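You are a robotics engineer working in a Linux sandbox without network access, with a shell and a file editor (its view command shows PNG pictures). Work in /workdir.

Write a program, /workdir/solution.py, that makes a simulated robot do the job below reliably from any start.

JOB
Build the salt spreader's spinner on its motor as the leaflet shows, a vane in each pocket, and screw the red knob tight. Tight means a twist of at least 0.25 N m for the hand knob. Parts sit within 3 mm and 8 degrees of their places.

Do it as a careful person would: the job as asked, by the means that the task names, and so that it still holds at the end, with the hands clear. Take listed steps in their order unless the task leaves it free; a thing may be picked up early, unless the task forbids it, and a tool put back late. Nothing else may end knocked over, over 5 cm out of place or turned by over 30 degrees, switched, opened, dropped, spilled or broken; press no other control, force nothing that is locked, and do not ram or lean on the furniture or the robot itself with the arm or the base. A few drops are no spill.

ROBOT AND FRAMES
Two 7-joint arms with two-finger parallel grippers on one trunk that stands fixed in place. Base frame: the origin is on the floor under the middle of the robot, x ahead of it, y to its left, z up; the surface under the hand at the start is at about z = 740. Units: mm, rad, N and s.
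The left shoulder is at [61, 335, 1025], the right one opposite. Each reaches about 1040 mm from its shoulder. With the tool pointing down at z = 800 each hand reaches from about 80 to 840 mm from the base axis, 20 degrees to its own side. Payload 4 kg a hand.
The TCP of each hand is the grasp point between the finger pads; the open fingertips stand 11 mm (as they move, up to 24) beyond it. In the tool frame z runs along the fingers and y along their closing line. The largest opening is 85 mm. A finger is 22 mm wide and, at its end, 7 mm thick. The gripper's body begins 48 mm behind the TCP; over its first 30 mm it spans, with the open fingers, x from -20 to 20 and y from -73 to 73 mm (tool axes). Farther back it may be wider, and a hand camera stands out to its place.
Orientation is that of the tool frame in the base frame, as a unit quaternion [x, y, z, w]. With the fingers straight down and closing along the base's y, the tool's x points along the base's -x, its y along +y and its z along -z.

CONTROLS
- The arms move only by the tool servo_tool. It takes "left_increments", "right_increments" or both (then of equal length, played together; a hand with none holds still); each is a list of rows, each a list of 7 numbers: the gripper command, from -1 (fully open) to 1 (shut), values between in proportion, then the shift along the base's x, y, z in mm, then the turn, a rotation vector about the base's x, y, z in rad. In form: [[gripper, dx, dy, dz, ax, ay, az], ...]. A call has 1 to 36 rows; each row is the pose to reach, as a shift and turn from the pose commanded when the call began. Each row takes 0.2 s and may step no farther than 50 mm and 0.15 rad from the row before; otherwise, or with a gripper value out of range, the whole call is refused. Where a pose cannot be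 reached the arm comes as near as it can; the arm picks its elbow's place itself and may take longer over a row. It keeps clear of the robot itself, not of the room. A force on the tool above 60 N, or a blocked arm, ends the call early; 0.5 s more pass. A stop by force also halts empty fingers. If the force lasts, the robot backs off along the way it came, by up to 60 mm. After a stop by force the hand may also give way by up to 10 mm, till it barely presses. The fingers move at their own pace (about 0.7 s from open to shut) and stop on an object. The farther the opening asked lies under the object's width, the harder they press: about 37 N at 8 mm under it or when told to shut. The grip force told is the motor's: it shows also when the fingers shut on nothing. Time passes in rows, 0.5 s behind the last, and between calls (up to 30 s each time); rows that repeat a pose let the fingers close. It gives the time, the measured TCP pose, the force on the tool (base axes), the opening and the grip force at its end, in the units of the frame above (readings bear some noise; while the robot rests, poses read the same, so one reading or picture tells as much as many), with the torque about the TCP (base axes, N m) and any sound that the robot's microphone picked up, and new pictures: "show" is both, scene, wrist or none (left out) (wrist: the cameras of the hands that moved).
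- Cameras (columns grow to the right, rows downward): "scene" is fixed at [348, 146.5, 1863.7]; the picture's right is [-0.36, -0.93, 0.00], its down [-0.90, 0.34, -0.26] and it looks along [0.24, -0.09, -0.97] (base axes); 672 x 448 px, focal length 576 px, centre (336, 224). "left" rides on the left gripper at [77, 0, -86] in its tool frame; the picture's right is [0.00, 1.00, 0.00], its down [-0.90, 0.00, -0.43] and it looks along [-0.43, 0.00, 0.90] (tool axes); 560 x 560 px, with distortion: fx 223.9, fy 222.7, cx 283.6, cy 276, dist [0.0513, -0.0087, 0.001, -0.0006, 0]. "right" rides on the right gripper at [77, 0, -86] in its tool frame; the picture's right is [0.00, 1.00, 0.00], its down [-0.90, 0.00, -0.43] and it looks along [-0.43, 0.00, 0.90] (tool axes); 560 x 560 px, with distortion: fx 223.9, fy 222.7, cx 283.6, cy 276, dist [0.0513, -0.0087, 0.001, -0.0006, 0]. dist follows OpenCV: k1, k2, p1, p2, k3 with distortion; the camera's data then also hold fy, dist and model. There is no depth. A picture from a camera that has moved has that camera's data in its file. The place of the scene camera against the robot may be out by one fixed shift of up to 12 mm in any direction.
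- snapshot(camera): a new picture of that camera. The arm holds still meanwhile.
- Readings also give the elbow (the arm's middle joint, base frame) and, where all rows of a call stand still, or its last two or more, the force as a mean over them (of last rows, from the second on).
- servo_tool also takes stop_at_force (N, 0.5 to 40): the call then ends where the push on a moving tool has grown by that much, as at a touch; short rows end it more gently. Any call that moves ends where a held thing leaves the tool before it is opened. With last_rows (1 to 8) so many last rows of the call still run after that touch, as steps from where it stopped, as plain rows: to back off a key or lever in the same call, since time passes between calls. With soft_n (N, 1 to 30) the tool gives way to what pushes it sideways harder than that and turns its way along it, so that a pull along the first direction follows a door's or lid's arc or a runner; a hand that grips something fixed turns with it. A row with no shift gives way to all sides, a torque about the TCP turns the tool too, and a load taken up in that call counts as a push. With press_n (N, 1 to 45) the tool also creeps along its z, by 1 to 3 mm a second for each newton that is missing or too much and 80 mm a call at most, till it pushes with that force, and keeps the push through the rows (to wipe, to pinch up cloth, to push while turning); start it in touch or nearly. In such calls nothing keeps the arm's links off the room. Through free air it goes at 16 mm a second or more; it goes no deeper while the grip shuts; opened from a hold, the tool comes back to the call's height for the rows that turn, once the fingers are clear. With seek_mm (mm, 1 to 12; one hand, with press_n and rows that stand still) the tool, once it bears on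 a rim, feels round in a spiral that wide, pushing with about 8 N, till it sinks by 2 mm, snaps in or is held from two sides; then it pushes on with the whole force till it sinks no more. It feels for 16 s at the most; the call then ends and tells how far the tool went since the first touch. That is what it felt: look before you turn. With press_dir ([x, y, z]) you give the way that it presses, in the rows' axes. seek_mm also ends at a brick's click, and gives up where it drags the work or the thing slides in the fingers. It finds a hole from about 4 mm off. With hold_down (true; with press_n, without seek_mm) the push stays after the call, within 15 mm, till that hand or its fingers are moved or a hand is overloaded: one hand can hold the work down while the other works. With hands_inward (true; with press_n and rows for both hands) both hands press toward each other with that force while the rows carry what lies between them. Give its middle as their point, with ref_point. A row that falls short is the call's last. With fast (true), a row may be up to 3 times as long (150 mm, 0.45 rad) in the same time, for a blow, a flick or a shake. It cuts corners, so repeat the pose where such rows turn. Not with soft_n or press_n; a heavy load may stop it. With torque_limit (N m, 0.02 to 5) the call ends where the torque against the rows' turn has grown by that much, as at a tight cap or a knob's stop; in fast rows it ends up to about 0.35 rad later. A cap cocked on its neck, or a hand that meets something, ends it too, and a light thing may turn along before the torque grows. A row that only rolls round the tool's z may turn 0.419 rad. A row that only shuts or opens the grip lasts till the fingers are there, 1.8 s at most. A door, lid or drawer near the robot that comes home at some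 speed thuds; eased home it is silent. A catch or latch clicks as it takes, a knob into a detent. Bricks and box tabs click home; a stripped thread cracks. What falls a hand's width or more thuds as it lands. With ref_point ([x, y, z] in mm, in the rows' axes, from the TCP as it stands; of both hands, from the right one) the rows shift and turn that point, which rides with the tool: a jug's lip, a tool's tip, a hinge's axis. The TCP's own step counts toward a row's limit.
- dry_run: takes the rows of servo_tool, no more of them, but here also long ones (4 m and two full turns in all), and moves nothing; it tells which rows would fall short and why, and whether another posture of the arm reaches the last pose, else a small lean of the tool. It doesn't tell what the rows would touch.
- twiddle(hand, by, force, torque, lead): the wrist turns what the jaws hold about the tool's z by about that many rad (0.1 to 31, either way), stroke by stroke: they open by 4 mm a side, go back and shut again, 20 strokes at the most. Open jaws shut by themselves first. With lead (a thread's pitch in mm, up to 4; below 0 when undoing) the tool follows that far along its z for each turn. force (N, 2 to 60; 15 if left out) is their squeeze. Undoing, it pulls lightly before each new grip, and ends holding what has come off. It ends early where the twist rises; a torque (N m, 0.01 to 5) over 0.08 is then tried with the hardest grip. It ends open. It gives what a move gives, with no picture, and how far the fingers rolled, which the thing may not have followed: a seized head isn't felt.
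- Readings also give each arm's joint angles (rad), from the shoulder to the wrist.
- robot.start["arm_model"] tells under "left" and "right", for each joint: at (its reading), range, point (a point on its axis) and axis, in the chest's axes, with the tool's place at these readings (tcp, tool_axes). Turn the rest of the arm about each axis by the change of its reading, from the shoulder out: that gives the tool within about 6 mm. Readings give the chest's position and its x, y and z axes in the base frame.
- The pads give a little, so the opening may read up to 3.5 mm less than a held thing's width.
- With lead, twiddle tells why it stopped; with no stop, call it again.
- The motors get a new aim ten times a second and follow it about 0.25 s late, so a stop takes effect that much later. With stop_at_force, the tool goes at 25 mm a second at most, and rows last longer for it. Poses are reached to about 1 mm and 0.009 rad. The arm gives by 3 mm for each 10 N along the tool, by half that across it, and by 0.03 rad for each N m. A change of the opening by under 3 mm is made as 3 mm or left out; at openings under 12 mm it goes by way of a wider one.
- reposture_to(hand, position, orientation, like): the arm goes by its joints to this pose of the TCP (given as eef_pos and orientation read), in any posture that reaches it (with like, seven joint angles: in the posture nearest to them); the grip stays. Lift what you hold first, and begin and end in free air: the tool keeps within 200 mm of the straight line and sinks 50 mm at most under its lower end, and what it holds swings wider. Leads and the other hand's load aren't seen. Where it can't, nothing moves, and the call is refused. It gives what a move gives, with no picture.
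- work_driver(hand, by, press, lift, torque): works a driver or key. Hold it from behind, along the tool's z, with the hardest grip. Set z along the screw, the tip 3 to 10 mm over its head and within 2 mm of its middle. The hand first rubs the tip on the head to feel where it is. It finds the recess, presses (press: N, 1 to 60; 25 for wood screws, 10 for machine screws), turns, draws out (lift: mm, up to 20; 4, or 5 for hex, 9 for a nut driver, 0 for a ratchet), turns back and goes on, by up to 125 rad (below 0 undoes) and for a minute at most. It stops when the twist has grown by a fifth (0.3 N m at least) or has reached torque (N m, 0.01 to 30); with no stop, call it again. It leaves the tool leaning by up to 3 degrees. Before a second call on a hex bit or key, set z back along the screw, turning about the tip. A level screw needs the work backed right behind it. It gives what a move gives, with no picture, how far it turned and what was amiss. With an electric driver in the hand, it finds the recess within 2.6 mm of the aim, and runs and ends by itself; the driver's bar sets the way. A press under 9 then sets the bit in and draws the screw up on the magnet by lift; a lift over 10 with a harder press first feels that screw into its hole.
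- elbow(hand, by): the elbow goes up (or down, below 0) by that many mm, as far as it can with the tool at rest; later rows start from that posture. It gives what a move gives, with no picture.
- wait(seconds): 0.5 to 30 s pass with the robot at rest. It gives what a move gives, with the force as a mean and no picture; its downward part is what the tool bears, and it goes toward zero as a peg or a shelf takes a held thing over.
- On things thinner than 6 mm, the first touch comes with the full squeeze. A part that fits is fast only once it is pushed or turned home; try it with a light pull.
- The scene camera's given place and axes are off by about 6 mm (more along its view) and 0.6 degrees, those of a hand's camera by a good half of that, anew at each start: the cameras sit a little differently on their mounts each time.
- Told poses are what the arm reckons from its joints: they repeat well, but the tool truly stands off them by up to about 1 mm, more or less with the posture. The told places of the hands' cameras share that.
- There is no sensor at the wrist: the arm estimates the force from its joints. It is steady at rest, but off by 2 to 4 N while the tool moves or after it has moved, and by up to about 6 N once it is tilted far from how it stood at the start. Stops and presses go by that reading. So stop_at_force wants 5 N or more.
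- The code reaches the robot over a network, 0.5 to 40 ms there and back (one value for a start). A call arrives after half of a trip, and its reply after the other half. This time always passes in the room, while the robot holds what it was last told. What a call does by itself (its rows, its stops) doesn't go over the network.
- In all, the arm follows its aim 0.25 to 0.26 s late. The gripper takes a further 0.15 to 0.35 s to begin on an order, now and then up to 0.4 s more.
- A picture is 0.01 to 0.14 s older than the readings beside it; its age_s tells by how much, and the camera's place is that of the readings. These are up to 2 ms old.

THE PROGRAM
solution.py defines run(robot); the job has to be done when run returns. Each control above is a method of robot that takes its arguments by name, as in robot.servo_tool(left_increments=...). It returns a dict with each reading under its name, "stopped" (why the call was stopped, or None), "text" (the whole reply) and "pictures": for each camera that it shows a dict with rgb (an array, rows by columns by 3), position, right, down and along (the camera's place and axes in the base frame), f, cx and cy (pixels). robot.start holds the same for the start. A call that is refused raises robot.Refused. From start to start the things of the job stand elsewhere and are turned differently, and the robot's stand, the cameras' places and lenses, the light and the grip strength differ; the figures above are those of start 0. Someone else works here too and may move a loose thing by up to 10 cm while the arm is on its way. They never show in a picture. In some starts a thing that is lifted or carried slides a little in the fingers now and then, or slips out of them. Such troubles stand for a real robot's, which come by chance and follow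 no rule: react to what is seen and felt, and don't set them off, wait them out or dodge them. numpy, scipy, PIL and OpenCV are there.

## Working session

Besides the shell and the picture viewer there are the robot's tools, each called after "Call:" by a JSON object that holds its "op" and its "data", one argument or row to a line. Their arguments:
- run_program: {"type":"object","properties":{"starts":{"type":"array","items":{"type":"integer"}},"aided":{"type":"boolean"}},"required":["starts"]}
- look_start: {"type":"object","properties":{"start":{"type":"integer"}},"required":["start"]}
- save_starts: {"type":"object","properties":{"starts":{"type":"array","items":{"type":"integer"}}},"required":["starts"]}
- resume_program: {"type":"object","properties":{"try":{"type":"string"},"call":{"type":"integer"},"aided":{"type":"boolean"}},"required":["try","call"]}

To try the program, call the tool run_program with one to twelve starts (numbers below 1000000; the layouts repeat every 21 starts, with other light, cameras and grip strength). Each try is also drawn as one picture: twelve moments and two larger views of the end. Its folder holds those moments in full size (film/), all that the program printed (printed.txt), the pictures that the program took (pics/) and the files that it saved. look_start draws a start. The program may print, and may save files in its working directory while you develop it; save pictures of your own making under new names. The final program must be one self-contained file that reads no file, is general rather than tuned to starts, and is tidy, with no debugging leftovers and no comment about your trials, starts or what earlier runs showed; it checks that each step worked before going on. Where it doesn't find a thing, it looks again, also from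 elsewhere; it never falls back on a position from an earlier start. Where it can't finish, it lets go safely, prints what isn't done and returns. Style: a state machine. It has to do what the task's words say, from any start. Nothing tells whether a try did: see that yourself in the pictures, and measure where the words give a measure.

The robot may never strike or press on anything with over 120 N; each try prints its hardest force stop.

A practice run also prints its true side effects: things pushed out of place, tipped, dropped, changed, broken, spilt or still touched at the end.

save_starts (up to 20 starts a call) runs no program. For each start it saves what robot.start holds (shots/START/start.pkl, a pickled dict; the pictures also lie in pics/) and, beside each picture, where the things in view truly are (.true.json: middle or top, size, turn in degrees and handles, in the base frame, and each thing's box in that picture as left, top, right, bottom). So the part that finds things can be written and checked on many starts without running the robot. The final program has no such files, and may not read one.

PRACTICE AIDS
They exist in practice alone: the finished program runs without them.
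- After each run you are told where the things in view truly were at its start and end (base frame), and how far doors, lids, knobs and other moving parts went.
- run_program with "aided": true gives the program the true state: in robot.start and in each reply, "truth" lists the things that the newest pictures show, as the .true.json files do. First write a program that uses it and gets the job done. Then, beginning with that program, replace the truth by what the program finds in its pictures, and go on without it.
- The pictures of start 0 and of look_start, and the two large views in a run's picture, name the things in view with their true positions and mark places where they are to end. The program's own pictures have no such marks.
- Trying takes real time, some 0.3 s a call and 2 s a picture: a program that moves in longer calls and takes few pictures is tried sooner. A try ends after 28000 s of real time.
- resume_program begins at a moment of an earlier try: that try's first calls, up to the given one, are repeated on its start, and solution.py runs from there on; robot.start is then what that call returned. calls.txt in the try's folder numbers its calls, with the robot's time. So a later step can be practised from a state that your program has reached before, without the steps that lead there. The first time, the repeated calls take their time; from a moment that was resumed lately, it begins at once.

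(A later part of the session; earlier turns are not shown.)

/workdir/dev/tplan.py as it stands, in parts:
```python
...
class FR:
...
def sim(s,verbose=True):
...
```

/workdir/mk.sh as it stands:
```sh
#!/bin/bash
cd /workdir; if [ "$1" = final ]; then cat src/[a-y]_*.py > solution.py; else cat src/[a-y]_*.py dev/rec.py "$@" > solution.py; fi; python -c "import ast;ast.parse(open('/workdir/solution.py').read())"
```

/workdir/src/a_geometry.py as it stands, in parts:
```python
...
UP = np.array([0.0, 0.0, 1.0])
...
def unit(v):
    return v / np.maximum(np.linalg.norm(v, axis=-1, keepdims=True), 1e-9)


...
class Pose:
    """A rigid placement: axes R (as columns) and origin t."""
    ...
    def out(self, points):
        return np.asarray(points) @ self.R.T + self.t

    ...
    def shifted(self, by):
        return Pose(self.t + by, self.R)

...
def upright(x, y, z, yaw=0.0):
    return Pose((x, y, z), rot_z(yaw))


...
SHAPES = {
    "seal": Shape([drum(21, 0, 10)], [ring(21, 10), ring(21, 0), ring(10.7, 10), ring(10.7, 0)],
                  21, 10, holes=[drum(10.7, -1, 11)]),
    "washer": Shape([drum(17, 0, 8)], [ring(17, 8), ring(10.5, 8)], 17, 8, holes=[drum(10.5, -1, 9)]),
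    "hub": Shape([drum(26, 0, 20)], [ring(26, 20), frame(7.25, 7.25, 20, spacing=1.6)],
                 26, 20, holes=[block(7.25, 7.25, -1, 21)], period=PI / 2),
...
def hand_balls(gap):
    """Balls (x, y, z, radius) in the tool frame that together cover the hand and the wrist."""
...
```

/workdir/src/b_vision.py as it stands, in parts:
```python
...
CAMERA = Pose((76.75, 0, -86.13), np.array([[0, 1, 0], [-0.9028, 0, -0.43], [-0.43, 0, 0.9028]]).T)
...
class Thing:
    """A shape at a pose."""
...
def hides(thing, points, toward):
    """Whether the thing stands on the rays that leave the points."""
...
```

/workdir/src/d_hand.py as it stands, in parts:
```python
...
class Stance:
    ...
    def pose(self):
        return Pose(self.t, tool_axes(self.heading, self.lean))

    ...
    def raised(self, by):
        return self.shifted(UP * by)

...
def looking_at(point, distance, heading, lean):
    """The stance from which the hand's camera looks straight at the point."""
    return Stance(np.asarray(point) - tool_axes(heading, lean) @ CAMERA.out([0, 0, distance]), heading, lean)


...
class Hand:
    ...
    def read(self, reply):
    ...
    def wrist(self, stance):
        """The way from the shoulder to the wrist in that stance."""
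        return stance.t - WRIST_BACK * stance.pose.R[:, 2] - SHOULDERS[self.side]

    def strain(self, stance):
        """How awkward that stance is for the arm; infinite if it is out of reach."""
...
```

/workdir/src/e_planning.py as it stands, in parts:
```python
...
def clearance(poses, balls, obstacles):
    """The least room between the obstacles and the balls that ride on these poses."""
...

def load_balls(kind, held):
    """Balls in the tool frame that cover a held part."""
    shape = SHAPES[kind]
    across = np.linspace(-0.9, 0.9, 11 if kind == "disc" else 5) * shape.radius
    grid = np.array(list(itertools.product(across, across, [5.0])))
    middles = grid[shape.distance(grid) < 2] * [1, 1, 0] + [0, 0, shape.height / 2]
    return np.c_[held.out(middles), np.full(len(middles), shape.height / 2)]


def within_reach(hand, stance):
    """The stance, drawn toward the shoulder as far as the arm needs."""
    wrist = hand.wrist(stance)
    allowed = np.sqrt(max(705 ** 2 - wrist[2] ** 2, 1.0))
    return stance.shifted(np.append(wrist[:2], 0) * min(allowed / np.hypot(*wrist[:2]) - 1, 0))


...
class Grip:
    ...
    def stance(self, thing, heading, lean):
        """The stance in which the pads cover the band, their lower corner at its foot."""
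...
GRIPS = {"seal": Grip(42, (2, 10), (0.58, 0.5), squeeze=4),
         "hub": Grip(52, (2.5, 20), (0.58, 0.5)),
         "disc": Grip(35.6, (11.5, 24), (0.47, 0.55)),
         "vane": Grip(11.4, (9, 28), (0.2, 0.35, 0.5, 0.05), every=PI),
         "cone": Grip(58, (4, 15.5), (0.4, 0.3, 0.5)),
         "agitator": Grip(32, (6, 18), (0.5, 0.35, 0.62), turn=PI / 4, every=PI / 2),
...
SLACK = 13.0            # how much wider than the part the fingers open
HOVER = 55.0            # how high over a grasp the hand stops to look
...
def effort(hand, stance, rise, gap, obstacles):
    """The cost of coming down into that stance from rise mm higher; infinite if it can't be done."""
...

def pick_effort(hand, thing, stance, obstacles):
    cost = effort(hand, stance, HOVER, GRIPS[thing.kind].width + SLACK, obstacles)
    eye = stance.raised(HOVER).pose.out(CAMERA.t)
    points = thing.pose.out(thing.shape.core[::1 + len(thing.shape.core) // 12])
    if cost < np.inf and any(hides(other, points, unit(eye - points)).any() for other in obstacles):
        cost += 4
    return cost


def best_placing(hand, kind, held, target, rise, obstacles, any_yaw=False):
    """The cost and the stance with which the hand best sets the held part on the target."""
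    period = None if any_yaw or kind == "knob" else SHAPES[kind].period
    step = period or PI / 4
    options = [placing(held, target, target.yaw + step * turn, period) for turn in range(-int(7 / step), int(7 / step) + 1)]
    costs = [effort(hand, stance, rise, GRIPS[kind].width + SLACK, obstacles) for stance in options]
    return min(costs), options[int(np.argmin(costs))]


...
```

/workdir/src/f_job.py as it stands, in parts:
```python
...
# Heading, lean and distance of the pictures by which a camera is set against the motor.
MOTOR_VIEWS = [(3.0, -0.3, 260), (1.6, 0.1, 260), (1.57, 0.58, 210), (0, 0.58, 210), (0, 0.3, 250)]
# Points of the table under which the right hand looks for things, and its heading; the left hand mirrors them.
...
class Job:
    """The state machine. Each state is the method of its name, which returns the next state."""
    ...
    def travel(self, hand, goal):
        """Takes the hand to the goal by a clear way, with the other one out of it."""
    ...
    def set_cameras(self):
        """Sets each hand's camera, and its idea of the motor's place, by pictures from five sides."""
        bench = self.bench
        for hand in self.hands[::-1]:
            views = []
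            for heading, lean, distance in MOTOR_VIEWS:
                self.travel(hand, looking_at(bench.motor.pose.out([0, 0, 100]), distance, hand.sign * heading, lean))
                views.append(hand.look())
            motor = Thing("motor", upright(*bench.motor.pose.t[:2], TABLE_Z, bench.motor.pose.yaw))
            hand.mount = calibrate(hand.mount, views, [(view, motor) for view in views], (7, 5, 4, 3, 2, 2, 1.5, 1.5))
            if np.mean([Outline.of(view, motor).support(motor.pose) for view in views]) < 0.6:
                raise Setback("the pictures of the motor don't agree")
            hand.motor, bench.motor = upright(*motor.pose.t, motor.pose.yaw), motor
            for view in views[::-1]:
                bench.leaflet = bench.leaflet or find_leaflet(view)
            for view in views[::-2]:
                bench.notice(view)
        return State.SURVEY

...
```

```bash
cd /workdir/dev; cat > t10.py <<'EOF'
from tplan import *
import tplan, traceback
_route=route
def dbg(hand,goal,balls,obstacles):
    try: return _route(hand,goal,balls,obstacles)
    except Setback:
        st=hand.stance
        print('FAIL',hand.side,st.t,st.heading,st.lean,'->',goal.t,goal.heading,goal.lean,[clearance([e.pose],balls,obstacles) for e in (st,goal)],[np.linalg.norm(hand.wrist(e)) for e in (st,goal)])
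        for e in (st,goal): print([(t.kind,round(clearance([e.pose],balls,[t]),1)) for t in obstacles])
        raise
tplan.route=dbg
for s in range(20):
    try: sim(s)
    except Setback as e: print(s,e)
EOF
timeout 550 python t10.py
```

```text
0 1s seal r 1.0>0.0 l0.58 c1 r41/9 | hub r 1.8>0.6 l0.58 c0 r35/13 | vane* r 0.5>0.8 l0.3 c1 r7/44 | agit* r 1.4>2.4 l0.3 c3 r6/60 | disc l -1.0>-0.3 l0.47 c0 r60/13 | vane r 0.8>0.0 l0.2 c2 r44/5 | vane r 0.3>1.6 l0.2 c2 r39/5 | vane r 0.0>0.0 l0.2 c2 r60/5 | vane r -0.4>1.6 l0.2 c2 r34/5 | cone r 1.0>0.8 l0.4 c1 r49/7 | agit r 2.4>0.8 l0.5 c1 r60/12 | wash r 0.8>0.8 l0.5 c0 r46/8 | knob l -1.1>-0.8 l0.0 c4 r25/15
FAIL right [546.79 -75.35 830.62] -0.1047197551196598 0.35 -> [660.   -62.15 895.62] 1.5707963267948963 0.35 [np.float64(-2.2463499483460865), np.float64(3.40000000000002)] [np.float64(476.29070731505834), np.float64(642.7822868546737)]
[('motor', np.float64(45.0)), ('leaflet', 60.0), ('seal', 60.0), ('hub', 60.0), ('disc', np.float64(-2.2)), ('vane', 60.0), ('vane', 60.0), ('vane', np.float64(43.5)), ('cone', 60.0), ('agitator', 60.0), ('washer', 60.0), ('knob', 60.0)]
[('motor', np.float64(3.4)), ('leaflet', 60.0), ('seal', 60.0), ('hub', np.float64(45.0)), ('disc', np.float64(21.6)), ('vane', np.float64(31.4)), ('vane', np.float64(48.3)), ('vane', np.float64(31.4)), ('cone', 60.0), ('agitator', 60.0), ('washer', 60.0), ('knob', 60.0)]
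1 no clear way for the right hand
2 1s seal r 1.0>0.0 l0.58 c0 r16/9 | hub r 1.6>0.9 l0.58 c0 r33/13 | vane* r 0.5>0.8 l0.3 c5 r3/23 | vane* r 0.1>0.8 l0.3 c0 r17/25 | knob* r 0.5>0.8 l0.1 c10 r1/60 | disc l -0.5>-1.1 l0.47 c0 r60/13 | vane r 0.8>0.0 l0.2 c2 r25/5 | vane r 0.8>1.6 l0.2 c2 r41/5 | vane r 0.3>0.0 l0.2 c2 r53/5 | vane r -0.4>1.6 l0.2 c2 r32/5 | cone r 1.3>0.8 l0.4 c1 r60/7 | agit r -0.1>0.8 l0.5 c0 r38/12 | wash r 0.3>0.8 l0.5 c0 r60/8 | knob l -1.3>-0.8 l0.0 c4 r60/15
3 1s seal r 1.0>0.0 l0.58 c0 r28/9 | hub r 1.8>1.1 l0.58 c0 r45/10 | vane* r -0.3>0.8 l0.3 c0 r11/60 | disc l -0.5>-1.0 l0.47 c0 r60/13 | vane r 0.8>0.0 l0.2 c2 r60/5 | vane r 0.0>1.6 l0.2 c2 r36/5 | vane r -0.1>0.0 l0.2 c2 r27/5 | vane r -0.2>1.6 l0.2 c2 r60/5 | cone r 1.0>0.8 l0.4 c1 r60/7 | agit r 0.9>0.8 l0.5 c0 r19/12 | wash r 0.8>0.8 l0.5 c0 r60/8 | knob l -0.7>-0.8 l0.0 c3 r16/15
4 1s seal r 1.3>0.0 l0.58 c1 r18/9 | hub r 1.3>0.9 l0.58 c0 r13/13 | vane* r -0.0>1.6 l0.3 c3 r6/60 | agit* r 0.7>1.6 l0.7 c12 r1/18 | disc l -0.8>-1.1 l0.47 c0 r60/13 | vane r 0.5>0.0 l0.2 c2 r23/5 | vane r -0.1>1.6 l0.2 c2 r30/5 | vane r -0.3>0.0 l0.2 c2 r45/5 | vane r 1.6>1.6 l0.2 c2 r34/5 | cone r 0.8>0.8 l0.4 c1 r41/7 | agit r 1.6>0.8 l0.5 c0 r60/12 | wash r 0.8>0.8 l0.5 c0 r44/8 | knob l -0.9>-0.8 l0.0 c3 r11/15
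FAIL right [544.85 -41.15 830.02] 0.34906585039886584 0.2 -> [660.   -59.25 895.02] 1.5707963267948963 0.19999999999999998 [np.float64(-7.999999999999886), np.float64(3.3999999999999986)] [np.float64(517.182058516436), np.float64(659.6257338789171)]
[('motor', np.float64(39.2)), ('leaflet', 60.0), ('seal', np.float64(53.9)), ('hub', np.float64(47.4)), ('disc', np.float64(-8.0)), ('vane', 60.0), ('vane', 60.0), ('vane', np.float64(11.0)), ('cone', 60.0), ('agitator', 60.0), ('washer', 60.0), ('knob', 60.0)]
[('motor', np.float64(3.4)), ('leaflet', 60.0), ('seal', 60.0), ('hub', np.float64(45.0)), ('disc', np.float64(21.6)), ('vane', np.float64(31.4)), ('vane', np.float64(48.3)), ('vane', np.float64(31.4)), ('cone', 60.0), ('agitator', 60.0), ('washer', 60.0), ('knob', 60.0)]
5 no clear way for the right hand
6 1s seal r 1.0>0.0 l0.58 c0 r24/9 | hub r 1.0>0.8 l0.58 c0 r20/13 | vane* r -0.4>1.6 l0.3 c2 r7/60 | disc l -0.5>-1.0 l0.47 c0 r60/13 | vane r 0.3>0.0 l0.2 c2 r28/5 | vane r 0.1>1.6 l0.2 c2 r30/5 | vane r 0.1>0.0 l0.2 c2 r30/5 | vane r 1.6>1.6 l0.2 c2 r60/5 | cone r 0.8>0.8 l0.4 c1 r60/7 | agit r 0.3>0.8 l0.5 c0 r31/12 | wash r 0.8>0.8 l0.5 c0 r60/8 | knob l -0.5>-0.8 l0.0 c3 r26/15
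7 1s seal r 1.6>0.0 l0.58 c1 r25/9 | hub r 1.6>-0.2 l0.58 c0 r33/13 | agit* r 1.2>0.8 l0.3 c3 r6/60 | disc l -0.5>-1.1 l0.47 c0 r54/13 | vane r 0.6>0.0 l0.2 c2 r26/5 | vane r 0.3>1.6 l0.2 c2 r23/5 | vane r -0.2>0.0 l0.2 c2 r60/5 | vane r -0.3>1.6 l0.2 c3 r24/5 | cone r 0.8>0.8 l0.4 c1 r59/7 | agit r 0.8>0.8 l0.5 c0 r60/12 | wash r 0.8>0.8 l0.5 c0 r60/8 | knob l -1.1>-0.8 l0.0 c3 r25/15
8 1s seal r 1.3>0.0 l0.58 c1 r18/9 | hub r 1.8>0.1 l0.58 c0 r48/13 | vane* r -0.6>2.4 l0.3 c5 r4/60 | agit* r 1.4>0.8 l0.3 c3 r5/42 | knob* l -0.5>-2.4 l0.3 c5 r3/42 | disc l -0.8>-0.8 l0.47 c0 r51/13 | vane r 0.3>0.0 l0.2 c2 r24/5 | vane r 0.3>1.6 l0.2 c2 r37/5 | vane r 0.2>0.0 l0.2 c2 r60/5 | vane r 2.4>1.6 l0.2 c2 r60/5 | cone r 1.0>0.8 l0.4 c1 r46/7 | agit r 0.8>0.8 l0.5 c0 r60/12 | wash r 0.8>0.8 l0.5 c0 r19/8 | knob l -1.3>-0.8 l0.0 c3 r60/15
9 1s seal r 1.6>0.0 l0.58 c1 r24/9 | hub r 1.3>0.1 l0.58 c0 r13/13 | vane* r -0.0>0.8 l0.3 c0 r18/60 | vane* r 0.1>0.8 l0.3 c1 r9/39 | knob* l -0.2>-2.4 l0.3 c3 r6/47 | disc l -0.8>-0.9 l0.47 c0 r60/13 | vane r 0.8>0.0 l0.2 c2 r43/5 | vane r 0.8>1.6 l0.2 c2 r55/5 | vane r 0.1>0.0 l0.2 c2 r37/5 | vane r -0.3>1.6 l0.2 c2 r60/5 | cone r 1.8>0.8 l0.4 c1 r60/7 | agit r 1.3>0.8 l0.5 c0 r39/12 | wash r 0.8>0.8 l0.5 c0 r60/8 | knob l -1.3>-0.8 l0.0 c3 r60/15
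10 1s seal r 1.3>0.0 l0.58 c1 r13/9 | hub r 1.6>0.3 l0.58 c0 r36/13 | vane* r -0.2>1.6 l0.3 c5 r3/60 | knob* l -0.9>-2.4 l0.3 c0 r10/41 | disc l -0.8>-0.8 l0.47 c0 r48/13 | vane r 0.4>0.0 l0.2 c2 r50/5 | vane r 0.2>1.6 l0.2 c2 r40/5 | vane r 1.6>0.0 l0.2 c2 r60/5 | vane r 2.5>1.6 l0.35 c5 r10/5 | cone r 0.8>0.8 l0.4 c1 r45/7 | agit r -0.1>0.8 l0.5 c0 r35/12 | wash r 0.8>0.8 l0.5 c0 r60/8 | knob l -1.3>-0.8 l0.0 c4 r60/15
11 1s seal r 1.0>0.0 l0.58 c0 r21/9 | hub r 1.8>0.6 l0.58 c0 r40/13 | vane* r 0.2>2.4 l0.3 c6 r3/60 | knob* l -1.6>-1.6 l0.3 c3 r5/42 | disc l -0.5>-1.3 l0.47 c0 r54/13 | vane r 0.1>0.0 l0.2 c2 r35/5 | vane r -0.3>1.6 l0.2 c2 r18/5 | vane r -0.5>0.0 l0.2 c2 r54/5 | vane r 2.4>1.6 l0.2 c2 r60/5 | cone r 1.0>0.8 l0.4 c1 r60/7 | agit r 0.2>0.8 l0.5 c0 r32/12 | wash r 0.5>0.8 l0.5 c0 r60/8 | knob l -0.5>-0.8 l0.0 c4 r60/15
12 1s seal r 1.0>0.0 l0.58 c0 r13/9 | hub r 1.6>0.1 l0.58 c0 r35/13 | vane* r -0.1>0.8 l0.3 c7 r2/31 | disc l -0.8>-1.0 l0.47 c0 r52/13 | vane r 0.8>0.0 l0.2 c2 r31/5 | vane r 0.2>1.6 l0.2 c2 r18/5 | vane r 0.0>0.0 l0.2 c2 r13/5 | vane r -0.3>1.6 l0.2 c2 r31/5 | cone r 1.3>0.8 l0.4 c1 r60/7 | agit r 1.0>0.8 l0.5 c0 r38/12 | wash r 0.8>0.8 l0.5 c0 r60/8 | knob r 1.1>0.8 l0.0 c4 r20/15
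13 1s seal r 0.8>0.0 l0.58 c0 r17/9 | hub r 1.8>0.6 l0.58 c0 r40/13 | disc l -0.8>-0.8 l0.47 c0 r60/13 | vane r 0.3>0.0 l0.2 c2 r20/5 | vane r 0.2>1.6 l0.2 c2 r12/5 | vane r 0.1>0.0 l0.2 c2 r44/5 | vane r -0.1>1.6 l0.2 c2 r16/5 | cone r 1.3>0.8 l0.4 c1 r60/7 | agit r 0.9>0.8 l0.5 c0 r27/12 | wash r 0.8>0.8 l0.5 c0 r60/8 | knob l -0.5>-0.8 l0.0 c4 r8/15
14 1s seal r 1.3>0.0 l0.58 c1 r28/9 | hub r 1.3>0.0 l0.58 c0 r48/13 | vane* r 0.4>1.6 l0.3 c1 r9/60 | knob* l -0.6>-1.6 l0.3 c2 r6/53 | disc l -0.8>-1.2 l0.47 c0 r60/13 | vane r 0.2>0.0 l0.2 c2 r16/5 | vane r 0.1>1.6 l0.2 c2 r16/5 | vane r 1.6>0.0 l0.2 c2 r60/5 | vane r 0.1>1.6 l0.35 c3 r10/5 | cone r 0.8>0.8 l0.4 c1 r60/7 | agit r 1.1>0.8 l0.5 c0 r36/12 | wash r 0.5>0.8 l0.5 c0 r60/8 | knob l -0.5>-0.8 l0.0 c4 r60/15
15 1s seal r 1.0>0.0 l0.58 c0 r19/9 | hub r 1.6>1.2 l0.58 c0 r33/10 | vane* r 0.5>0.8 l0.3 c5 r3/60 | knob* l -0.5>-2.4 l0.3 c4 r4/48 | disc l -0.8>-1.3 l0.47 c0 r60/13 | vane r 0.8>0.0 l0.2 c2 r60/5 | vane r 0.5>1.6 l0.2 c2 r40/5 | vane r 0.1>0.0 l0.2 c2 r23/5 | vane r -0.3>1.6 l0.2 c2 r60/5 | cone r 1.6>0.8 l0.4 c1 r60/7 | agit r 0.7>0.8 l0.5 c0 r23/12 | wash r 0.8>0.8 l0.5 c0 r60/8 | knob l -1.3>-0.8 l0.0 c3 r60/15
FAIL right [534.76 -37.22 830.62] 0.03490658503988659 0.35 -> [660.   -62.15 895.62] 1.5707963267948963 0.35 [np.float64(-8.0), np.float64(3.3999999999999915)] [np.float64(480.13366565183895), np.float64(642.7822868546737)]
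[('motor', np.float64(41.1)), ('leaflet', 60.0), ('seal', 60.0), ('hub', np.float64(54.6)), ('disc', np.float64(-8.0)), ('vane', 60.0), ('vane', 60.0), ('vane', np.float64(17.1)), ('cone', 60.0), ('agitator', 60.0), ('washer', 60.0), ('knob', 60.0)]
[('motor', np.float64(3.4)), ('leaflet', 60.0), ('seal', 60.0), ('hub', np.float64(45.0)), ('disc', np.float64(21.6)), ('vane', np.float64(31.4)), ('vane', np.float64(48.3)), ('vane', np.float64(31.4)), ('cone', 60.0), ('agitator', 60.0), ('washer', 60.0), ('knob', 60.0)]
16 no clear way for the right hand
17 1s seal r 1.6>0.0 l0.58 c1 r29/9 | hub r 1.6>-0.0 l0.58 c0 r39/13 | vane* r 0.0>1.6 l0.3 c0 r17/60 | agit* r 2.3>0.8 l0.1 c9 r1/42 | knob* l -0.7>-0.8 l0.3 c1 r9/19 | disc l -0.8>-1.4 l0.47 c0 r60/13 | vane r 0.4>0.0 l0.2 c2 r52/5 | vane r -0.1>1.6 l0.2 c2 r13/5 | vane r -0.2>0.0 l0.2 c2 r42/5 | vane r 1.6>1.6 l0.2 c2 r52/5 | cone r 0.8>0.8 l0.4 c1 r60/7 | agit r 2.4>0.8 l0.5 c1 r60/12 | wash r 0.8>0.8 l0.5 c0 r60/8 | knob l -0.8>-0.8 l0.0 c3 r17/15
18 1s seal r 0.8>0.0 l0.58 c0 r13/9 | hub r 1.6>0.1 l0.58 c0 r58/13 | agit* r -0.3>0.8 l0.3 c1 r9/26 | disc l -0.8>-0.8 l0.47 c0 r60/13 | vane r 0.2>0.0 l0.2 c2 r37/5 | vane r 0.0>1.6 l0.2 c2 r13/5 | vane r -0.2>0.0 l0.2 c2 r20/5 | vane r -0.4>1.6 l0.2 c2 r46/5 | cone r 1.0>0.8 l0.4 c1 r57/7 | agit r 0.8>0.8 l0.5 c0 r49/12 | wash r 0.8>0.8 l0.5 c0 r60/8 | knob l -3.1>-0.8 l0.0 c5 r18/15
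19 1s seal r 1.6>0.0 l0.58 c1 r21/9 | hub r 1.6>1.0 l0.58 c0 r49/12 | vane* r -0.0>0.8 l0.3 c0 r14/60 | agit* r -0.8>0.8 l0.3 c1 r13/23 | disc l -0.8>-1.0 l0.47 c0 r60/13 | vane r 0.8>0.0 l0.2 c2 r29/5 | vane r -0.1>1.6 l0.2 c2 r31/5 | vane r -0.5>0.0 l0.2 c2 r60/5 | vane r -0.4>1.6 l0.35 c3 r12/5 | cone r 1.3>0.8 l0.4 c1 r60/7 | agit r 0.8>0.8 l0.5 c0 r60/12 | wash r 0.5>0.8 l0.5 c0 r60/8 | knob l -1.0>-0.8 l0.0 c3 r12/15
```

```bash
cd /workdir; python - <<'EOF'
import re
p='src/e_planning.py'; s=open(p).read()
a=s.index('def load_balls'); b=s.index('def within_reach')
s=s[:a]+'''def load_balls(kind, held):
    """Balls in the tool frame that outline a held part."""
    shape = SHAPES[kind]
    rim = shape.edges[::3, :3]
    points = np.vstack([rim, rim * [1, 1, 0], shape.core])
    return np.c_[held.out(points), np.ones(len(points))]


'''+s[b:]
old=s[s.index('def pick_effort'):s.index('def best_placing')]
new='''def pick_effort(hand, thing, stance, obstacles):
    """The cost of taking the thing in that stance, which is higher where the camera can't see it."""
    cost = effort(hand, stance, HOVER, GRIPS[thing.kind].width + SLACK, obstacles)
    lift = [thing.pose.shifted(UP * z) for z in np.linspace(8, HOVER, 5)]
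    if cost == np.inf or clearance(lift, load_balls(thing.kind, Pose()), obstacles) < 1.0:
        return np.inf
    eye = stance.raised(HOVER).pose.out(CAMERA.t)
    points = thing.pose.out(thing.shape.core[::1 + len(thing.shape.core) // 12])
    return cost + 4 * any(hides(other, points, unit(eye - points)).any() for other in obstacles)


'''
s=s.replace(old,new); open(p,'w').write(s)
EOF
cd dev; timeout 550 python t10.py | cut -c1-420
```

```text
0 1s seal r 1.0>0.0 l0.58 c1 r41/9 | hub r 1.8>0.6 l0.58 c0 r35/13 | vane* r 0.5>0.8 l0.3 c1 r7/44 | agit* r 1.4>2.4 l0.3 c3 r6/60 | disc l -1.0>-0.3 l0.47 c0 r60/13 | vane r 0.8>0.0 l0.2 c2 r44/5 | vane r 0.3>1.6 l0.2 c2 r39/5 | vane r 0.0>0.0 l0.2 c2 r60/5 | vane r -0.4>1.6 l0.2 c2 r34/5 | cone r 1.0>0.8 l0.4 c1 r49/7 | agit r 2.4>0.8 l0.5 c1 r60/12 | wash r 0.8>0.8 l0.5 c0 r46/8 | knob l -1.1>-0.8 l0.0 c4 r25/15
1 1s seal r 0.8>0.0 l0.58 c0 r21/9 | hub r 1.6>0.4 l0.58 c0 r31/13 | disc l -1.0>-1.0 l0.47 c0 r60/13 | vane r 0.3>0.0 l0.2 c2 r40/5 | vane r 0.0>1.6 l0.2 c2 r17/5 | vane r -0.1>0.0 l0.2 c2 r60/5 | vane r -0.1>1.6 l0.35 c4 r10/5 | cone r 1.8>0.8 l0.4 c1 r60/7 | agit r 1.2>0.8 l0.5 c0 r20/12 | wash r 0.8>0.8 l0.5 c0 r60/8 | knob l -1.2>-0.8 l0.0 c3 r23/15
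2 1s seal r 1.0>0.0 l0.58 c0 r16/9 | hub r 1.6>0.9 l0.58 c0 r33/13 | vane* r 0.5>0.8 l0.3 c5 r3/23 | vane* r 0.1>0.8 l0.3 c0 r17/25 | knob* r 0.5>0.8 l0.1 c10 r1/60 | disc l -0.5>-1.1 l0.47 c0 r60/13 | vane r 0.8>0.0 l0.2 c2 r25/5 | vane r 0.8>1.6 l0.2 c2 r41/5 | vane r 0.3>0.0 l0.2 c2 r53/5 | vane r -0.4>1.6 l0.2 c2 r32/5 | cone r 1.3>0.8 l0.4 c1 r60/7 | agit r -0.1>0.8 l0.5 c0 r38/12 | wash r 0.3>0.8 l0.5 c0 r60/8 
3 1s seal r 1.0>0.0 l0.58 c0 r28/9 | hub r 1.8>1.1 l0.58 c0 r45/10 | vane* r -0.3>0.8 l0.3 c0 r11/60 | disc l -0.5>-1.0 l0.47 c0 r60/13 | vane r 0.8>0.0 l0.2 c2 r60/5 | vane r 0.0>1.6 l0.2 c2 r36/5 | vane r -0.1>0.0 l0.2 c2 r27/5 | vane r -0.2>1.6 l0.2 c2 r60/5 | cone r 1.0>0.8 l0.4 c1 r60/7 | agit r 0.9>0.8 l0.5 c0 r19/12 | wash r 0.8>0.8 l0.5 c0 r60/8 | knob l -0.7>-0.8 l0.0 c3 r16/15
4 1s seal r 1.3>0.0 l0.58 c1 r18/9 | hub r 1.3>0.9 l0.58 c0 r13/13 | vane* r -0.0>1.6 l0.3 c3 r6/60 | agit* r 0.7>1.6 l0.7 c12 r1/18 | disc l -0.8>-1.1 l0.47 c0 r60/13 | vane r 0.5>0.0 l0.2 c2 r23/5 | vane r -0.1>1.6 l0.2 c2 r30/5 | vane r -0.3>0.0 l0.2 c2 r45/5 | vane r 1.6>1.6 l0.2 c2 r34/5 | cone r 0.8>0.8 l0.4 c1 r41/7 | agit r 1.6>0.8 l0.5 c0 r60/12 | wash r 0.8>0.8 l0.5 c0 r44/8 | knob l -0.9>-0.8 l0.0 c3 r11/1
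5 1s seal r 1.6>0.0 l0.58 c1 r24/9 | hub r 1.6>1.0 l0.58 c0 r50/11 | vane* r 0.3>1.6 l0.3 c0 r11/60 | disc l -0.8>-0.7 l0.47 c0 r53/13 | vane r 0.3>0.0 l0.2 c2 r44/5 | vane r 0.2>1.6 l0.2 c2 r27/5 | vane r 0.0>0.0 l0.2 c2 r51/5 | vane r 1.6>1.6 l0.2 c2 r60/5 | cone r 0.8>0.8 l0.4 c1 r60/7 | agit r 0.9>0.8 l0.5 c0 r13/12 | wash r 0.5>0.8 l0.5 c0 r60/8 | knob l 0.0>-0.8 l0.0 c3 r14/15
6 1s seal r 1.0>0.0 l0.58 c0 r24/9 | hub r 1.0>0.8 l0.58 c0 r20/13 | vane* r -0.4>1.6 l0.3 c2 r7/60 | disc l -0.5>-1.0 l0.47 c0 r60/13 | vane r 0.3>0.0 l0.2 c2 r28/5 | vane r 0.1>1.6 l0.2 c2 r30/5 | vane r 0.1>0.0 l0.2 c2 r30/5 | vane r 1.6>1.6 l0.2 c2 r60/5 | cone r 0.8>0.8 l0.4 c1 r60/7 | agit r 0.3>0.8 l0.5 c0 r31/12 | wash r 0.8>0.8 l0.5 c0 r60/8 | knob l -0.5>-0.8 l0.0 c3 r26/15
7 1s seal r 1.6>0.0 l0.58 c1 r25/9 | hub r 1.6>-0.2 l0.58 c0 r33/13 | agit* r 1.2>0.8 l0.3 c3 r6/60 | disc l -0.5>-1.1 l0.47 c0 r54/13 | vane r 0.6>0.0 l0.2 c2 r26/5 | vane r 0.3>1.6 l0.2 c2 r23/5 | vane r -0.2>0.0 l0.2 c2 r60/5 | vane r -0.3>1.6 l0.2 c3 r24/5 | cone r 0.8>0.8 l0.4 c1 r59/7 | agit r 0.8>0.8 l0.5 c0 r60/12 | wash r 0.8>0.8 l0.5 c0 r60/8 | knob l -1.1>-0.8 l0.0 c3 r25/15
8 1s seal r 1.3>0.0 l0.58 c1 r18/9 | hub r 1.8>0.1 l0.58 c0 r48/13 | vane* r -0.6>2.4 l0.3 c5 r4/60 | agit* r 1.4>0.8 l0.3 c3 r5/42 | knob* l -0.5>-2.4 l0.3 c5 r3/42 | disc l -0.8>-0.8 l0.47 c0 r51/13 | vane r 0.3>0.0 l0.2 c2 r24/5 | vane r 0.3>1.6 l0.2 c2 r37/5 | vane r 0.2>0.0 l0.2 c2 r60/5 | vane r 2.4>1.6 l0.2 c2 r60/5 | cone r 1.0>0.8 l0.4 c1 r46/7 | agit r 0.8>0.8 l0.5 c0 r60/12 | wash r 0.8>0.8 l0.5 c0 r19/8 |
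9 1s seal r 1.6>0.0 l0.58 c1 r24/9 | hub r 1.3>0.1 l0.58 c0 r13/13 | vane* r -0.0>0.8 l0.3 c0 r18/60 | vane* r 0.1>0.8 l0.3 c1 r9/39 | knob* l -0.2>-2.4 l0.3 c3 r6/47 | disc l -0.8>-0.9 l0.47 c0 r60/13 | vane r 0.8>0.0 l0.2 c2 r43/5 | vane r 0.8>1.6 l0.2 c2 r55/5 | vane r 0.1>0.0 l0.2 c2 r37/5 | vane r -0.3>1.6 l0.2 c2 r60/5 | cone r 1.8>0.8 l0.4 c1 r60/7 | agit r 1.3>0.8 l0.5 c0 r39/12 | wash r 0.8>0.8 l0.5 c0 r60/8
10 1s seal r 1.3>0.0 l0.58 c1 r13/9 | hub r 1.6>0.3 l0.58 c0 r36/13 | vane* r -0.2>1.6 l0.3 c5 r3/60 | knob* l -0.9>-2.4 l0.3 c0 r10/41 | disc l -0.8>-0.8 l0.47 c0 r48/13 | vane r 0.4>0.0 l0.2 c2 r50/5 | vane r 0.2>1.6 l0.2 c2 r40/5 | vane r 1.6>0.0 l0.2 c2 r60/5 | vane r 2.5>1.6 l0.35 c5 r10/5 | cone r 0.8>0.8 l0.4 c1 r45/7 | agit r -0.1>0.8 l0.5 c0 r35/12 | wash r 0.8>0.8 l0.5 c0 r60/8 | knob l -1.3>-0.8 l0.0 c4 r6
11 1s seal r 1.0>0.0 l0.58 c0 r21/9 | hub r 1.8>0.6 l0.58 c0 r40/13 | vane* r 0.2>2.4 l0.3 c6 r3/60 | knob* l -1.6>-1.6 l0.3 c3 r5/42 | disc l -0.5>-1.3 l0.47 c0 r54/13 | vane r 0.1>0.0 l0.2 c2 r35/5 | vane r -0.3>1.6 l0.2 c2 r18/5 | vane r -0.5>0.0 l0.2 c2 r54/5 | vane r 2.4>1.6 l0.2 c2 r60/5 | cone r 1.0>0.8 l0.4 c1 r60/7 | agit r 0.2>0.8 l0.5 c0 r32/12 | wash r 0.5>0.8 l0.5 c0 r60/8 | knob l -0.5>-0.8 l0.0 c4 r60/
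12 1s seal r 1.0>0.0 l0.58 c0 r13/9 | hub r 1.6>0.1 l0.58 c0 r35/13 | vane* r -0.1>0.8 l0.3 c7 r2/31 | disc l -0.8>-1.0 l0.47 c0 r52/13 | vane r 0.8>0.0 l0.2 c2 r31/5 | vane r 0.2>1.6 l0.2 c2 r18/5 | vane r 0.0>0.0 l0.2 c2 r13/5 | vane r -0.3>1.6 l0.2 c2 r31/5 | cone r 1.3>0.8 l0.4 c1 r60/7 | agit r 1.0>0.8 l0.5 c0 r38/12 | wash r 0.8>0.8 l0.5 c0 r60/8 | knob r 1.1>0.8 l0.0 c4 r20/15
13 1s seal r 0.8>0.0 l0.58 c0 r17/9 | hub r 1.8>0.6 l0.58 c0 r40/13 | disc l -0.8>-0.8 l0.47 c0 r60/13 | vane r 0.3>0.0 l0.2 c2 r20/5 | vane r 0.2>1.6 l0.2 c2 r12/5 | vane r 0.1>0.0 l0.2 c2 r44/5 | vane r -0.1>1.6 l0.2 c2 r16/5 | cone r 1.3>0.8 l0.4 c1 r60/7 | agit r 0.9>0.8 l0.5 c0 r27/12 | wash r 0.8>0.8 l0.5 c0 r60/8 | knob l -0.5>-0.8 l0.0 c4 r8/15
14 1s seal r 1.3>0.0 l0.58 c1 r28/9 | hub r 1.3>0.0 l0.58 c0 r48/13 | vane* r 0.4>1.6 l0.3 c1 r9/60 | knob* l -0.6>-1.6 l0.3 c2 r6/53 | disc l -0.8>-1.2 l0.47 c0 r60/13 | vane r 0.2>0.0 l0.2 c2 r16/5 | vane r 0.1>1.6 l0.2 c2 r16/5 | vane r 1.6>0.0 l0.2 c2 r60/5 | vane r 0.1>1.6 l0.35 c3 r10/5 | cone r 0.8>0.8 l0.4 c1 r60/7 | agit r 1.1>0.8 l0.5 c0 r36/12 | wash r 0.5>0.8 l0.5 c0 r60/8 | knob l -0.5>-0.8 l0.0 c4 r60/1
15 1s seal r 1.0>0.0 l0.58 c0 r19/9 | hub r 1.6>1.2 l0.58 c0 r33/10 | vane* r 0.5>0.8 l0.3 c5 r3/60 | knob* l -0.5>-2.4 l0.3 c4 r4/48 | disc l -0.8>-1.3 l0.47 c0 r60/13 | vane r 0.8>0.0 l0.2 c2 r60/5 | vane r 0.5>1.6 l0.2 c2 r40/5 | vane r 0.1>0.0 l0.2 c2 r23/5 | vane r -0.3>1.6 l0.2 c2 r60/5 | cone r 1.6>0.8 l0.4 c1 r60/7 | agit r 0.7>0.8 l0.5 c0 r23/12 | wash r 0.8>0.8 l0.5 c0 r60/8 | knob l -1.3>-0.8 l0.0 c3 r60/1
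16 1s seal r 1.0>0.0 l0.58 c0 r26/9 | hub r 1.8>0.2 l0.58 c0 r40/13 | vane* r 0.0>0.8 l0.3 c0 r11/20 | vane* r -0.5>1.6 l0.3 c1 r9/60 | knob* l -1.1>-2.4 l0.3 c2 r6/43 | disc l -0.8>-1.1 l0.47 c0 r60/13 | vane r 0.8>0.0 l0.2 c2 r20/5 | vane r 0.5>1.6 l0.2 c2 r27/5 | vane r -0.1>0.0 l0.2 c2 r50/5 | vane r 1.6>1.6 l0.2 c2 r60/5 | cone r 1.3>0.8 l0.4 c1 r60/7 | agit r 0.9>0.8 l0.5 c0 r16/12 | wash r 0.8>0.8 l0.5 c0 r46/
17 1s seal r 1.6>0.0 l0.58 c1 r29/9 | hub r 1.6>-0.0 l0.58 c0 r39/13 | vane* r 0.0>1.6 l0.3 c0 r17/60 | agit* r 2.3>0.8 l0.1 c9 r1/42 | knob* l -0.7>-0.8 l0.3 c1 r9/19 | disc l -0.8>-1.4 l0.47 c0 r60/13 | vane r 0.4>0.0 l0.2 c2 r52/5 | vane r -0.1>1.6 l0.2 c2 r13/5 | vane r -0.2>0.0 l0.2 c2 r42/5 | vane r 1.6>1.6 l0.2 c2 r52/5 | cone r 0.8>0.8 l0.4 c1 r60/7 | agit r 2.4>0.8 l0.5 c1 r60/12 | wash r 0.8>0.8 l0.5 c0 r60
18 1s seal r 0.8>0.0 l0.58 c0 r13/9 | hub r 1.6>0.1 l0.58 c0 r58/13 | agit* r -0.3>0.8 l0.3 c1 r9/26 | disc l -0.8>-0.8 l0.47 c0 r60/13 | vane r 0.2>0.0 l0.2 c2 r37/5 | vane r 0.0>1.6 l0.2 c2 r13/5 | vane r -0.2>0.0 l0.2 c2 r20/5 | vane r -0.4>1.6 l0.2 c2 r46/5 | cone r 1.0>0.8 l0.4 c1 r57/7 | agit r 0.8>0.8 l0.5 c0 r49/12 | wash r 0.8>0.8 l0.5 c0 r60/8 | knob l -3.1>-0.8 l0.0 c5 r18/15
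19 1s seal r 1.6>0.0 l0.58 c1 r21/9 | hub r 1.6>1.0 l0.58 c0 r49/12 | vane* r -0.0>0.8 l0.3 c0 r14/60 | agit* r -0.8>0.8 l0.3 c1 r13/23 | disc l -0.8>-1.0 l0.47 c0 r60/13 | vane r 0.8>0.0 l0.2 c2 r29/5 | vane r -0.1>1.6 l0.2 c2 r31/5 | vane r -0.5>0.0 l0.2 c2 r60/5 | vane r -0.4>1.6 l0.35 c3 r12/5 | cone r 1.3>0.8 l0.4 c1 r60/7 | agit r 0.8>0.8 l0.5 c0 r60/12 | wash r 0.5>0.8 l0.5 c0 r60/8 | knob l -1.0>-0.8 l0.0 c3 
```

```bash
cd /workdir; ./mk.sh
```

```text
(no output)
```

Call:
{"op": "run_program", "data": {
  "starts": [13],
  "aided": true
}}

```text
start 13: the program ran to its end; ended at 24 s after 35 calls; force stops 0; side effects: none; picture: runs/007_start13/film.png
truly, at the start (base frame, mm): shaft seal middle [634.0, -165.0, 745.0], turned -75.0 degrees; drive hub middle [411.0, -118.0, 750.0], turned -107.0 degrees; spinner disc middle [587.0, 305.0, 752.0], turned -91.0 degrees; spinner vane middle [523.0, -82.0, 754.0], turned 15.0 degrees; spinner vane middle [748.0, -250.0, 754.0], turned -8.0 degrees; spinner vane middle [612.0, -255.0, 754.0], turned 6.0 degrees; spinner vane middle [582.0, -296.0, 754.0], turned 12.0 degrees; clamp cone middle [467.0, -338.0, 757.0], turned -114.0 degrees; salt agitator middle [755.0, -185.0, 749.0], turned -82.0 degrees; thrust washer middle [682.0, -316.0, 744.0], turned -71.0 degrees; hand knob middle [652.0, 165.0, 755.0], turned -88.0 degrees
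truly, at the end (base frame, mm): shaft seal middle [634.0, -165.0, 745.0], turned -75.0 degrees; drive hub middle [411.0, -118.0, 750.0], turned -107.0 degrees; spinner disc middle [587.0, 305.0, 752.0], turned -91.0 degrees; spinner vane middle [523.0, -82.0, 754.0], turned 15.0 degrees; spinner vane middle [748.0, -250.0, 754.0], turned -8.0 degrees; spinner vane middle [612.0, -255.0, 754.0], turned 6.0 degrees; spinner vane middle [582.0, -296.0, 754.0], turned 12.0 degrees; clamp cone middle [467.0, -338.0, 757.0], turned -114.0 degrees; salt agitator middle [755.0, -185.0, 749.0], turned -82.0 degrees; thrust washer middle [682.0, -316.0, 744.0], turned -71.0 degrees; hand knob middle [652.0, 165.0, 755.0], turned -88.0 degrees
.34 741.32] 3 0.85 False
SET_CAMERAS: no clear way for the left hand
RECOVER [seal]
SET_CAMERAS [seal]
    l t=15 n=2 [583.4 -10.5 973.1] h=-3.00 l=-0.29 err=[-0.46  0.08  0.17] F=[-0.2  1.1  0.9] gap=85.2  
    look 11
  mount right [ 1.53  0.   -2.3 ] [0.13 0.13 0.32] None
  mount left [ 0.2  -2.05 -1.3 ] [-0.07 -0.26 -0.65] None
   motor [660.48   0.34 741.32] 3 0.85 False
SET_CAMERAS: no clear way for the left hand
RECOVER [seal]
SET_CAMERAS [seal]
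    l t=16 n=2 [583.4 -10.5 973.2] h=-3.00 l=-0.29 err=[-0.46  0.08  0.27] F=[-0.3  1.   0.9] gap=85.2  
    look 12
  mount right [ 1.53  0.   -2.3 ] [0.13 0.13 0.32] None
  mount left [ 0.2  -2.05 -1.3 ] [-0.07 -0.26 -0.65] None
   motor [660.48   0.34 741.32] 3 0.85 False
SET_CAMERAS: no clear way for the left hand
RECOVER [seal]
SET_CAMERAS [seal]
    l t=17 n=2 [583.4 -10.5 973.2] h=-3.00 l=-0.29 err=[-0.46  0.08  0.27] F=[-0.2  1.2  0.8] gap=85.2  
    look 13
  mount right [ 1.53  0.   -2.3 ] [0.13 0.13 0.32] None
  mount left [ 0.2  -2.05 -1.3 ] [-0.07 -0.26 -0.65] None
   motor [660.48   0.34 741.32] 3 0.85 False
SET_CAMERAS: no clear way for the left hand
RECOVER [seal]
SET_CAMERAS [seal]
    l t=18 n=2 [583.4 -10.5 973.1] h=-3.00 l=-0.29 err=[-0.46  0.08  0.17] F=[-0.1  1.   0.8] gap=85.2  
    look 14
  mount right [ 1.53  0.   -2.3 ] [0.13 0.13 0.32] None
  mount left [ 0.2  -2.05 -1.3 ] [-0.07 -0.26 -0.65] None
   motor [660.48   0.34 741.32] 3 0.85 False
SET_CAMERAS: no clear way for the left hand
RECOVER [seal]
SET_CAMERAS [seal]
    l t=19 n=2 [583.4 -10.5 973.1] h=-3.00 l=-0.29 err=[-0.46  0.08  0.17] F=[-0.3  1.1  0.7] gap=85.2  
    look 15
  mount right [ 1.53  0.   -2.3 ] [0.13 0.13 0.32] None
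  mount left [ 0.2  -2.05 -1.3 ] [-0.07 -0.26 -0.65] None
   motor [660.48   0.34 741.32] 3 0.85 False
SET_CAMERAS: no clear way for the left hand
RECOVER [seal]
SET_CAMERAS [seal]
    l t=20 n=2 [583.4 -10.5 973.1] h=-3.00 l=-0.29 err=[-0.46  0.08  0.17] F=[-0.2  0.9  0.8] gap=85.2  
    look 16
  mount right [ 1.53  0.   -2.3 ] [0.13 0.13 0.32] None
  mount left [ 0.2  -2.05 -1.3 ] [-0.07 -0.26 -0.65] None
   motor [660.48   0.34 741.32] 3 0.85 False
SET_CAMERAS: no clear way for the left hand
FINISH [seal]
    r t=21 n=2 [ 370.  -399.4 1010.1] h=2.40 l=0.10 err=[0.  0.6 0.1] F=[ 0.3  0.3 -0.2] gap=85.2  
    l t=24 n=13 [ 369.   400.6 1009.9] h=-2.40 l=0.10 err=[-1.   0.6 -0.1] F=[-1.3 -0.5  0.9] gap=85.2  
Not done: seal, hub, disc, vane 1, vane 2, vane 3, vane 4, cone, agitator, washer, knob
```

```bash
cd /workdir; head -30 runs/007_start13/printed.txt; cd dev; cat > t11.py <<'EOF'
from tplan import *
J=Job(FR(13)); m=Thing('motor',upright(660,0,740))
for h in J.hands:
  for heading, lean, distance in MOTOR_VIEWS:
    st=looking_at(m.pose.out([0,0,100]),distance,h.sign*heading,lean)
    print(h.side,st.t,heading,lean,np.linalg.norm(h.wrist(st)),h.strain(st),clearance([st.pose],hand_balls(85),[m]))
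EOF
python t11.py; grep -n "looking_at\|MOTOR\|views" x1.py base.py | head -20
```

```text
FIND_MOTOR [seal]
SET_CAMERAS [seal]
    r t=3 n=7 [ 369.7 -399.7 1010. ] h=2.40 l=0.10 err=[-0.3  0.3  0. ] F=[0.9 0.8 0.2] gap=85.2  
    l t=6 n=10 [583.5 -10.7 973.1] h=-3.00 l=-0.30 err=[-0.36 -0.12  0.17] F=[-0.3  1.   1. ] gap=85.2  
    look 1
  mount right [ 1.53  0.   -2.3 ] [0.13 0.13 0.32] None
  mount left [ 0.2  -2.05 -1.3 ] [-0.07 -0.26 -0.65] None
   motor [660.48   0.34 741.32] 3 0.85 False
SET_CAMERAS: no clear way for the left hand
RECOVER [seal]
SET_CAMERAS [seal]
    l t=6 n=2 [583.4 -10.5 973.3] h=-3.00 l=-0.30 err=[-0.46  0.08  0.37] F=[-0.3  1.   0.9] gap=85.2  
    look 2
  mount right [ 1.53  0.   -2.3 ] [0.13 0.13 0.32] None
  mount left [ 0.2  -2.05 -1.3 ] [-0.07 -0.26 -0.65] None
   motor [660.48   0.34 741.32] 3 0.85 False
SET_CAMERAS: no clear way for the left hand
RECOVER [seal]
SET_CAMERAS [seal]
    l t=8 n=2 [583.4 -10.5 973.1] h=-3.00 l=-0.30 err=[-0.46  0.08  0.17] F=[-0.3  1.   0.8] gap=85.2  
    look 3
  mount right [ 1.53  0.   -2.3 ] [0.13 0.13 0.32] None
  mount left [ 0.2  -2.05 -1.3 ] [-0.07 -0.26 -0.65] None
   motor [660.48   0.34 741.32] 3 0.85 False
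SET_CAMERAS: no clear way for the left hand
RECOVER [seal]
SET_CAMERAS [seal]
    l t=8 n=2 [583.4 -10.5 973.2] h=-3.00 l=-0.30 err=[-0.46  0.08  0.27] F=[-0.3  1.   0.8] gap=85.2  
    look 4
  mount right [ 1.53  0.   -2.3 ] [0.13 0.13 0.32] None
right [583.38  10.92 971.6 ] 3.0 -0.3 611.0377654108405 1.2100000000000002 60.0
right [659.41  20.03 991.35] 1.6 0.1 734.4411791397129 inf 60.0
right [659.96 -45.36 933.96] 1.57 0.58 633.953942994677 0.148225 58.18568094986366
right [614.64   0.   933.96] 0 0.58 536.0087456123423 0.16000000000000003 58.185680949863674
right [648.13   0.   982.42] 0 0.3 649.3282355615308 0.16000000000000003 60.0
left [583.38 -10.92 971.6 ] 3.0 -0.3 611.0377654108405 1.2100000000000002 60.0
left [659.41 -20.03 991.35] 1.6 0.1 734.4411791397129 inf 60.0
left [659.96  45.36 933.96] 1.57 0.58 633.953942994677 0.148225 58.18568094986366
left [614.64   0.   933.96] 0 0.58 536.0087456123423 0.16000000000000003 58.185680949863674
left [648.13   0.   982.42] 0 0.3 649.3282355615308 0.16000000000000003 60.0
x1.py:10:        h.move(looking_at(motor.pose.out([0,0,100]),d,hd,ln)); V.append(h.look())
```

```bash
cd /workdir; sed -n 5,12p dev/x1.py; python - <<'EOF'
p='src/f_job.py'; s=open(p).read()
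s=s.replace("""                self.travel(hand, looking_at(bench.motor.pose.out([0, 0, 100]), distance, hand.sign * heading, lean))
""","""                stance = looking_at(bench.motor.pose.out([0, 0, 100]), distance, hand.sign * heading, lean)
                self.travel(hand, within_reach(hand, stance))
""").replace("(1.6, 0.1, 260)","(1.6, 0.15, 245)")
open(p,'w').write(s)
EOF
./mk.sh
```

```text
    t=[l for l in h.reply['text'].split('\n') if not any(w in l for w in ('_eef','_orien','_ft_','_wrist','_finger','_grasp','_joint','_elbow','chest','allow a turn'))]
    print(msg,h.pose.t,'F',h.force,'gap',h.gap,h.reply[h.side+'_grasp_force'],'q',h.joints,t)
def cal(h,motor,poses):
    V=[]
    for hd,ln,d in poses:
        h.move(looking_at(motor.pose.out([0,0,100]),d,hd,ln)); V.append(h.look())
    m=mount_from_pads(V[0]); h.mount=calibrate(m,V,[(v,motor) for v in V],(8,6,4,3,2,2,1.5,1.5))
    print('mount',h.mount[:3],np.degrees(h.mount[3:]),motor.pose.t,motor.pose.yaw,calibrate.last[1])
```

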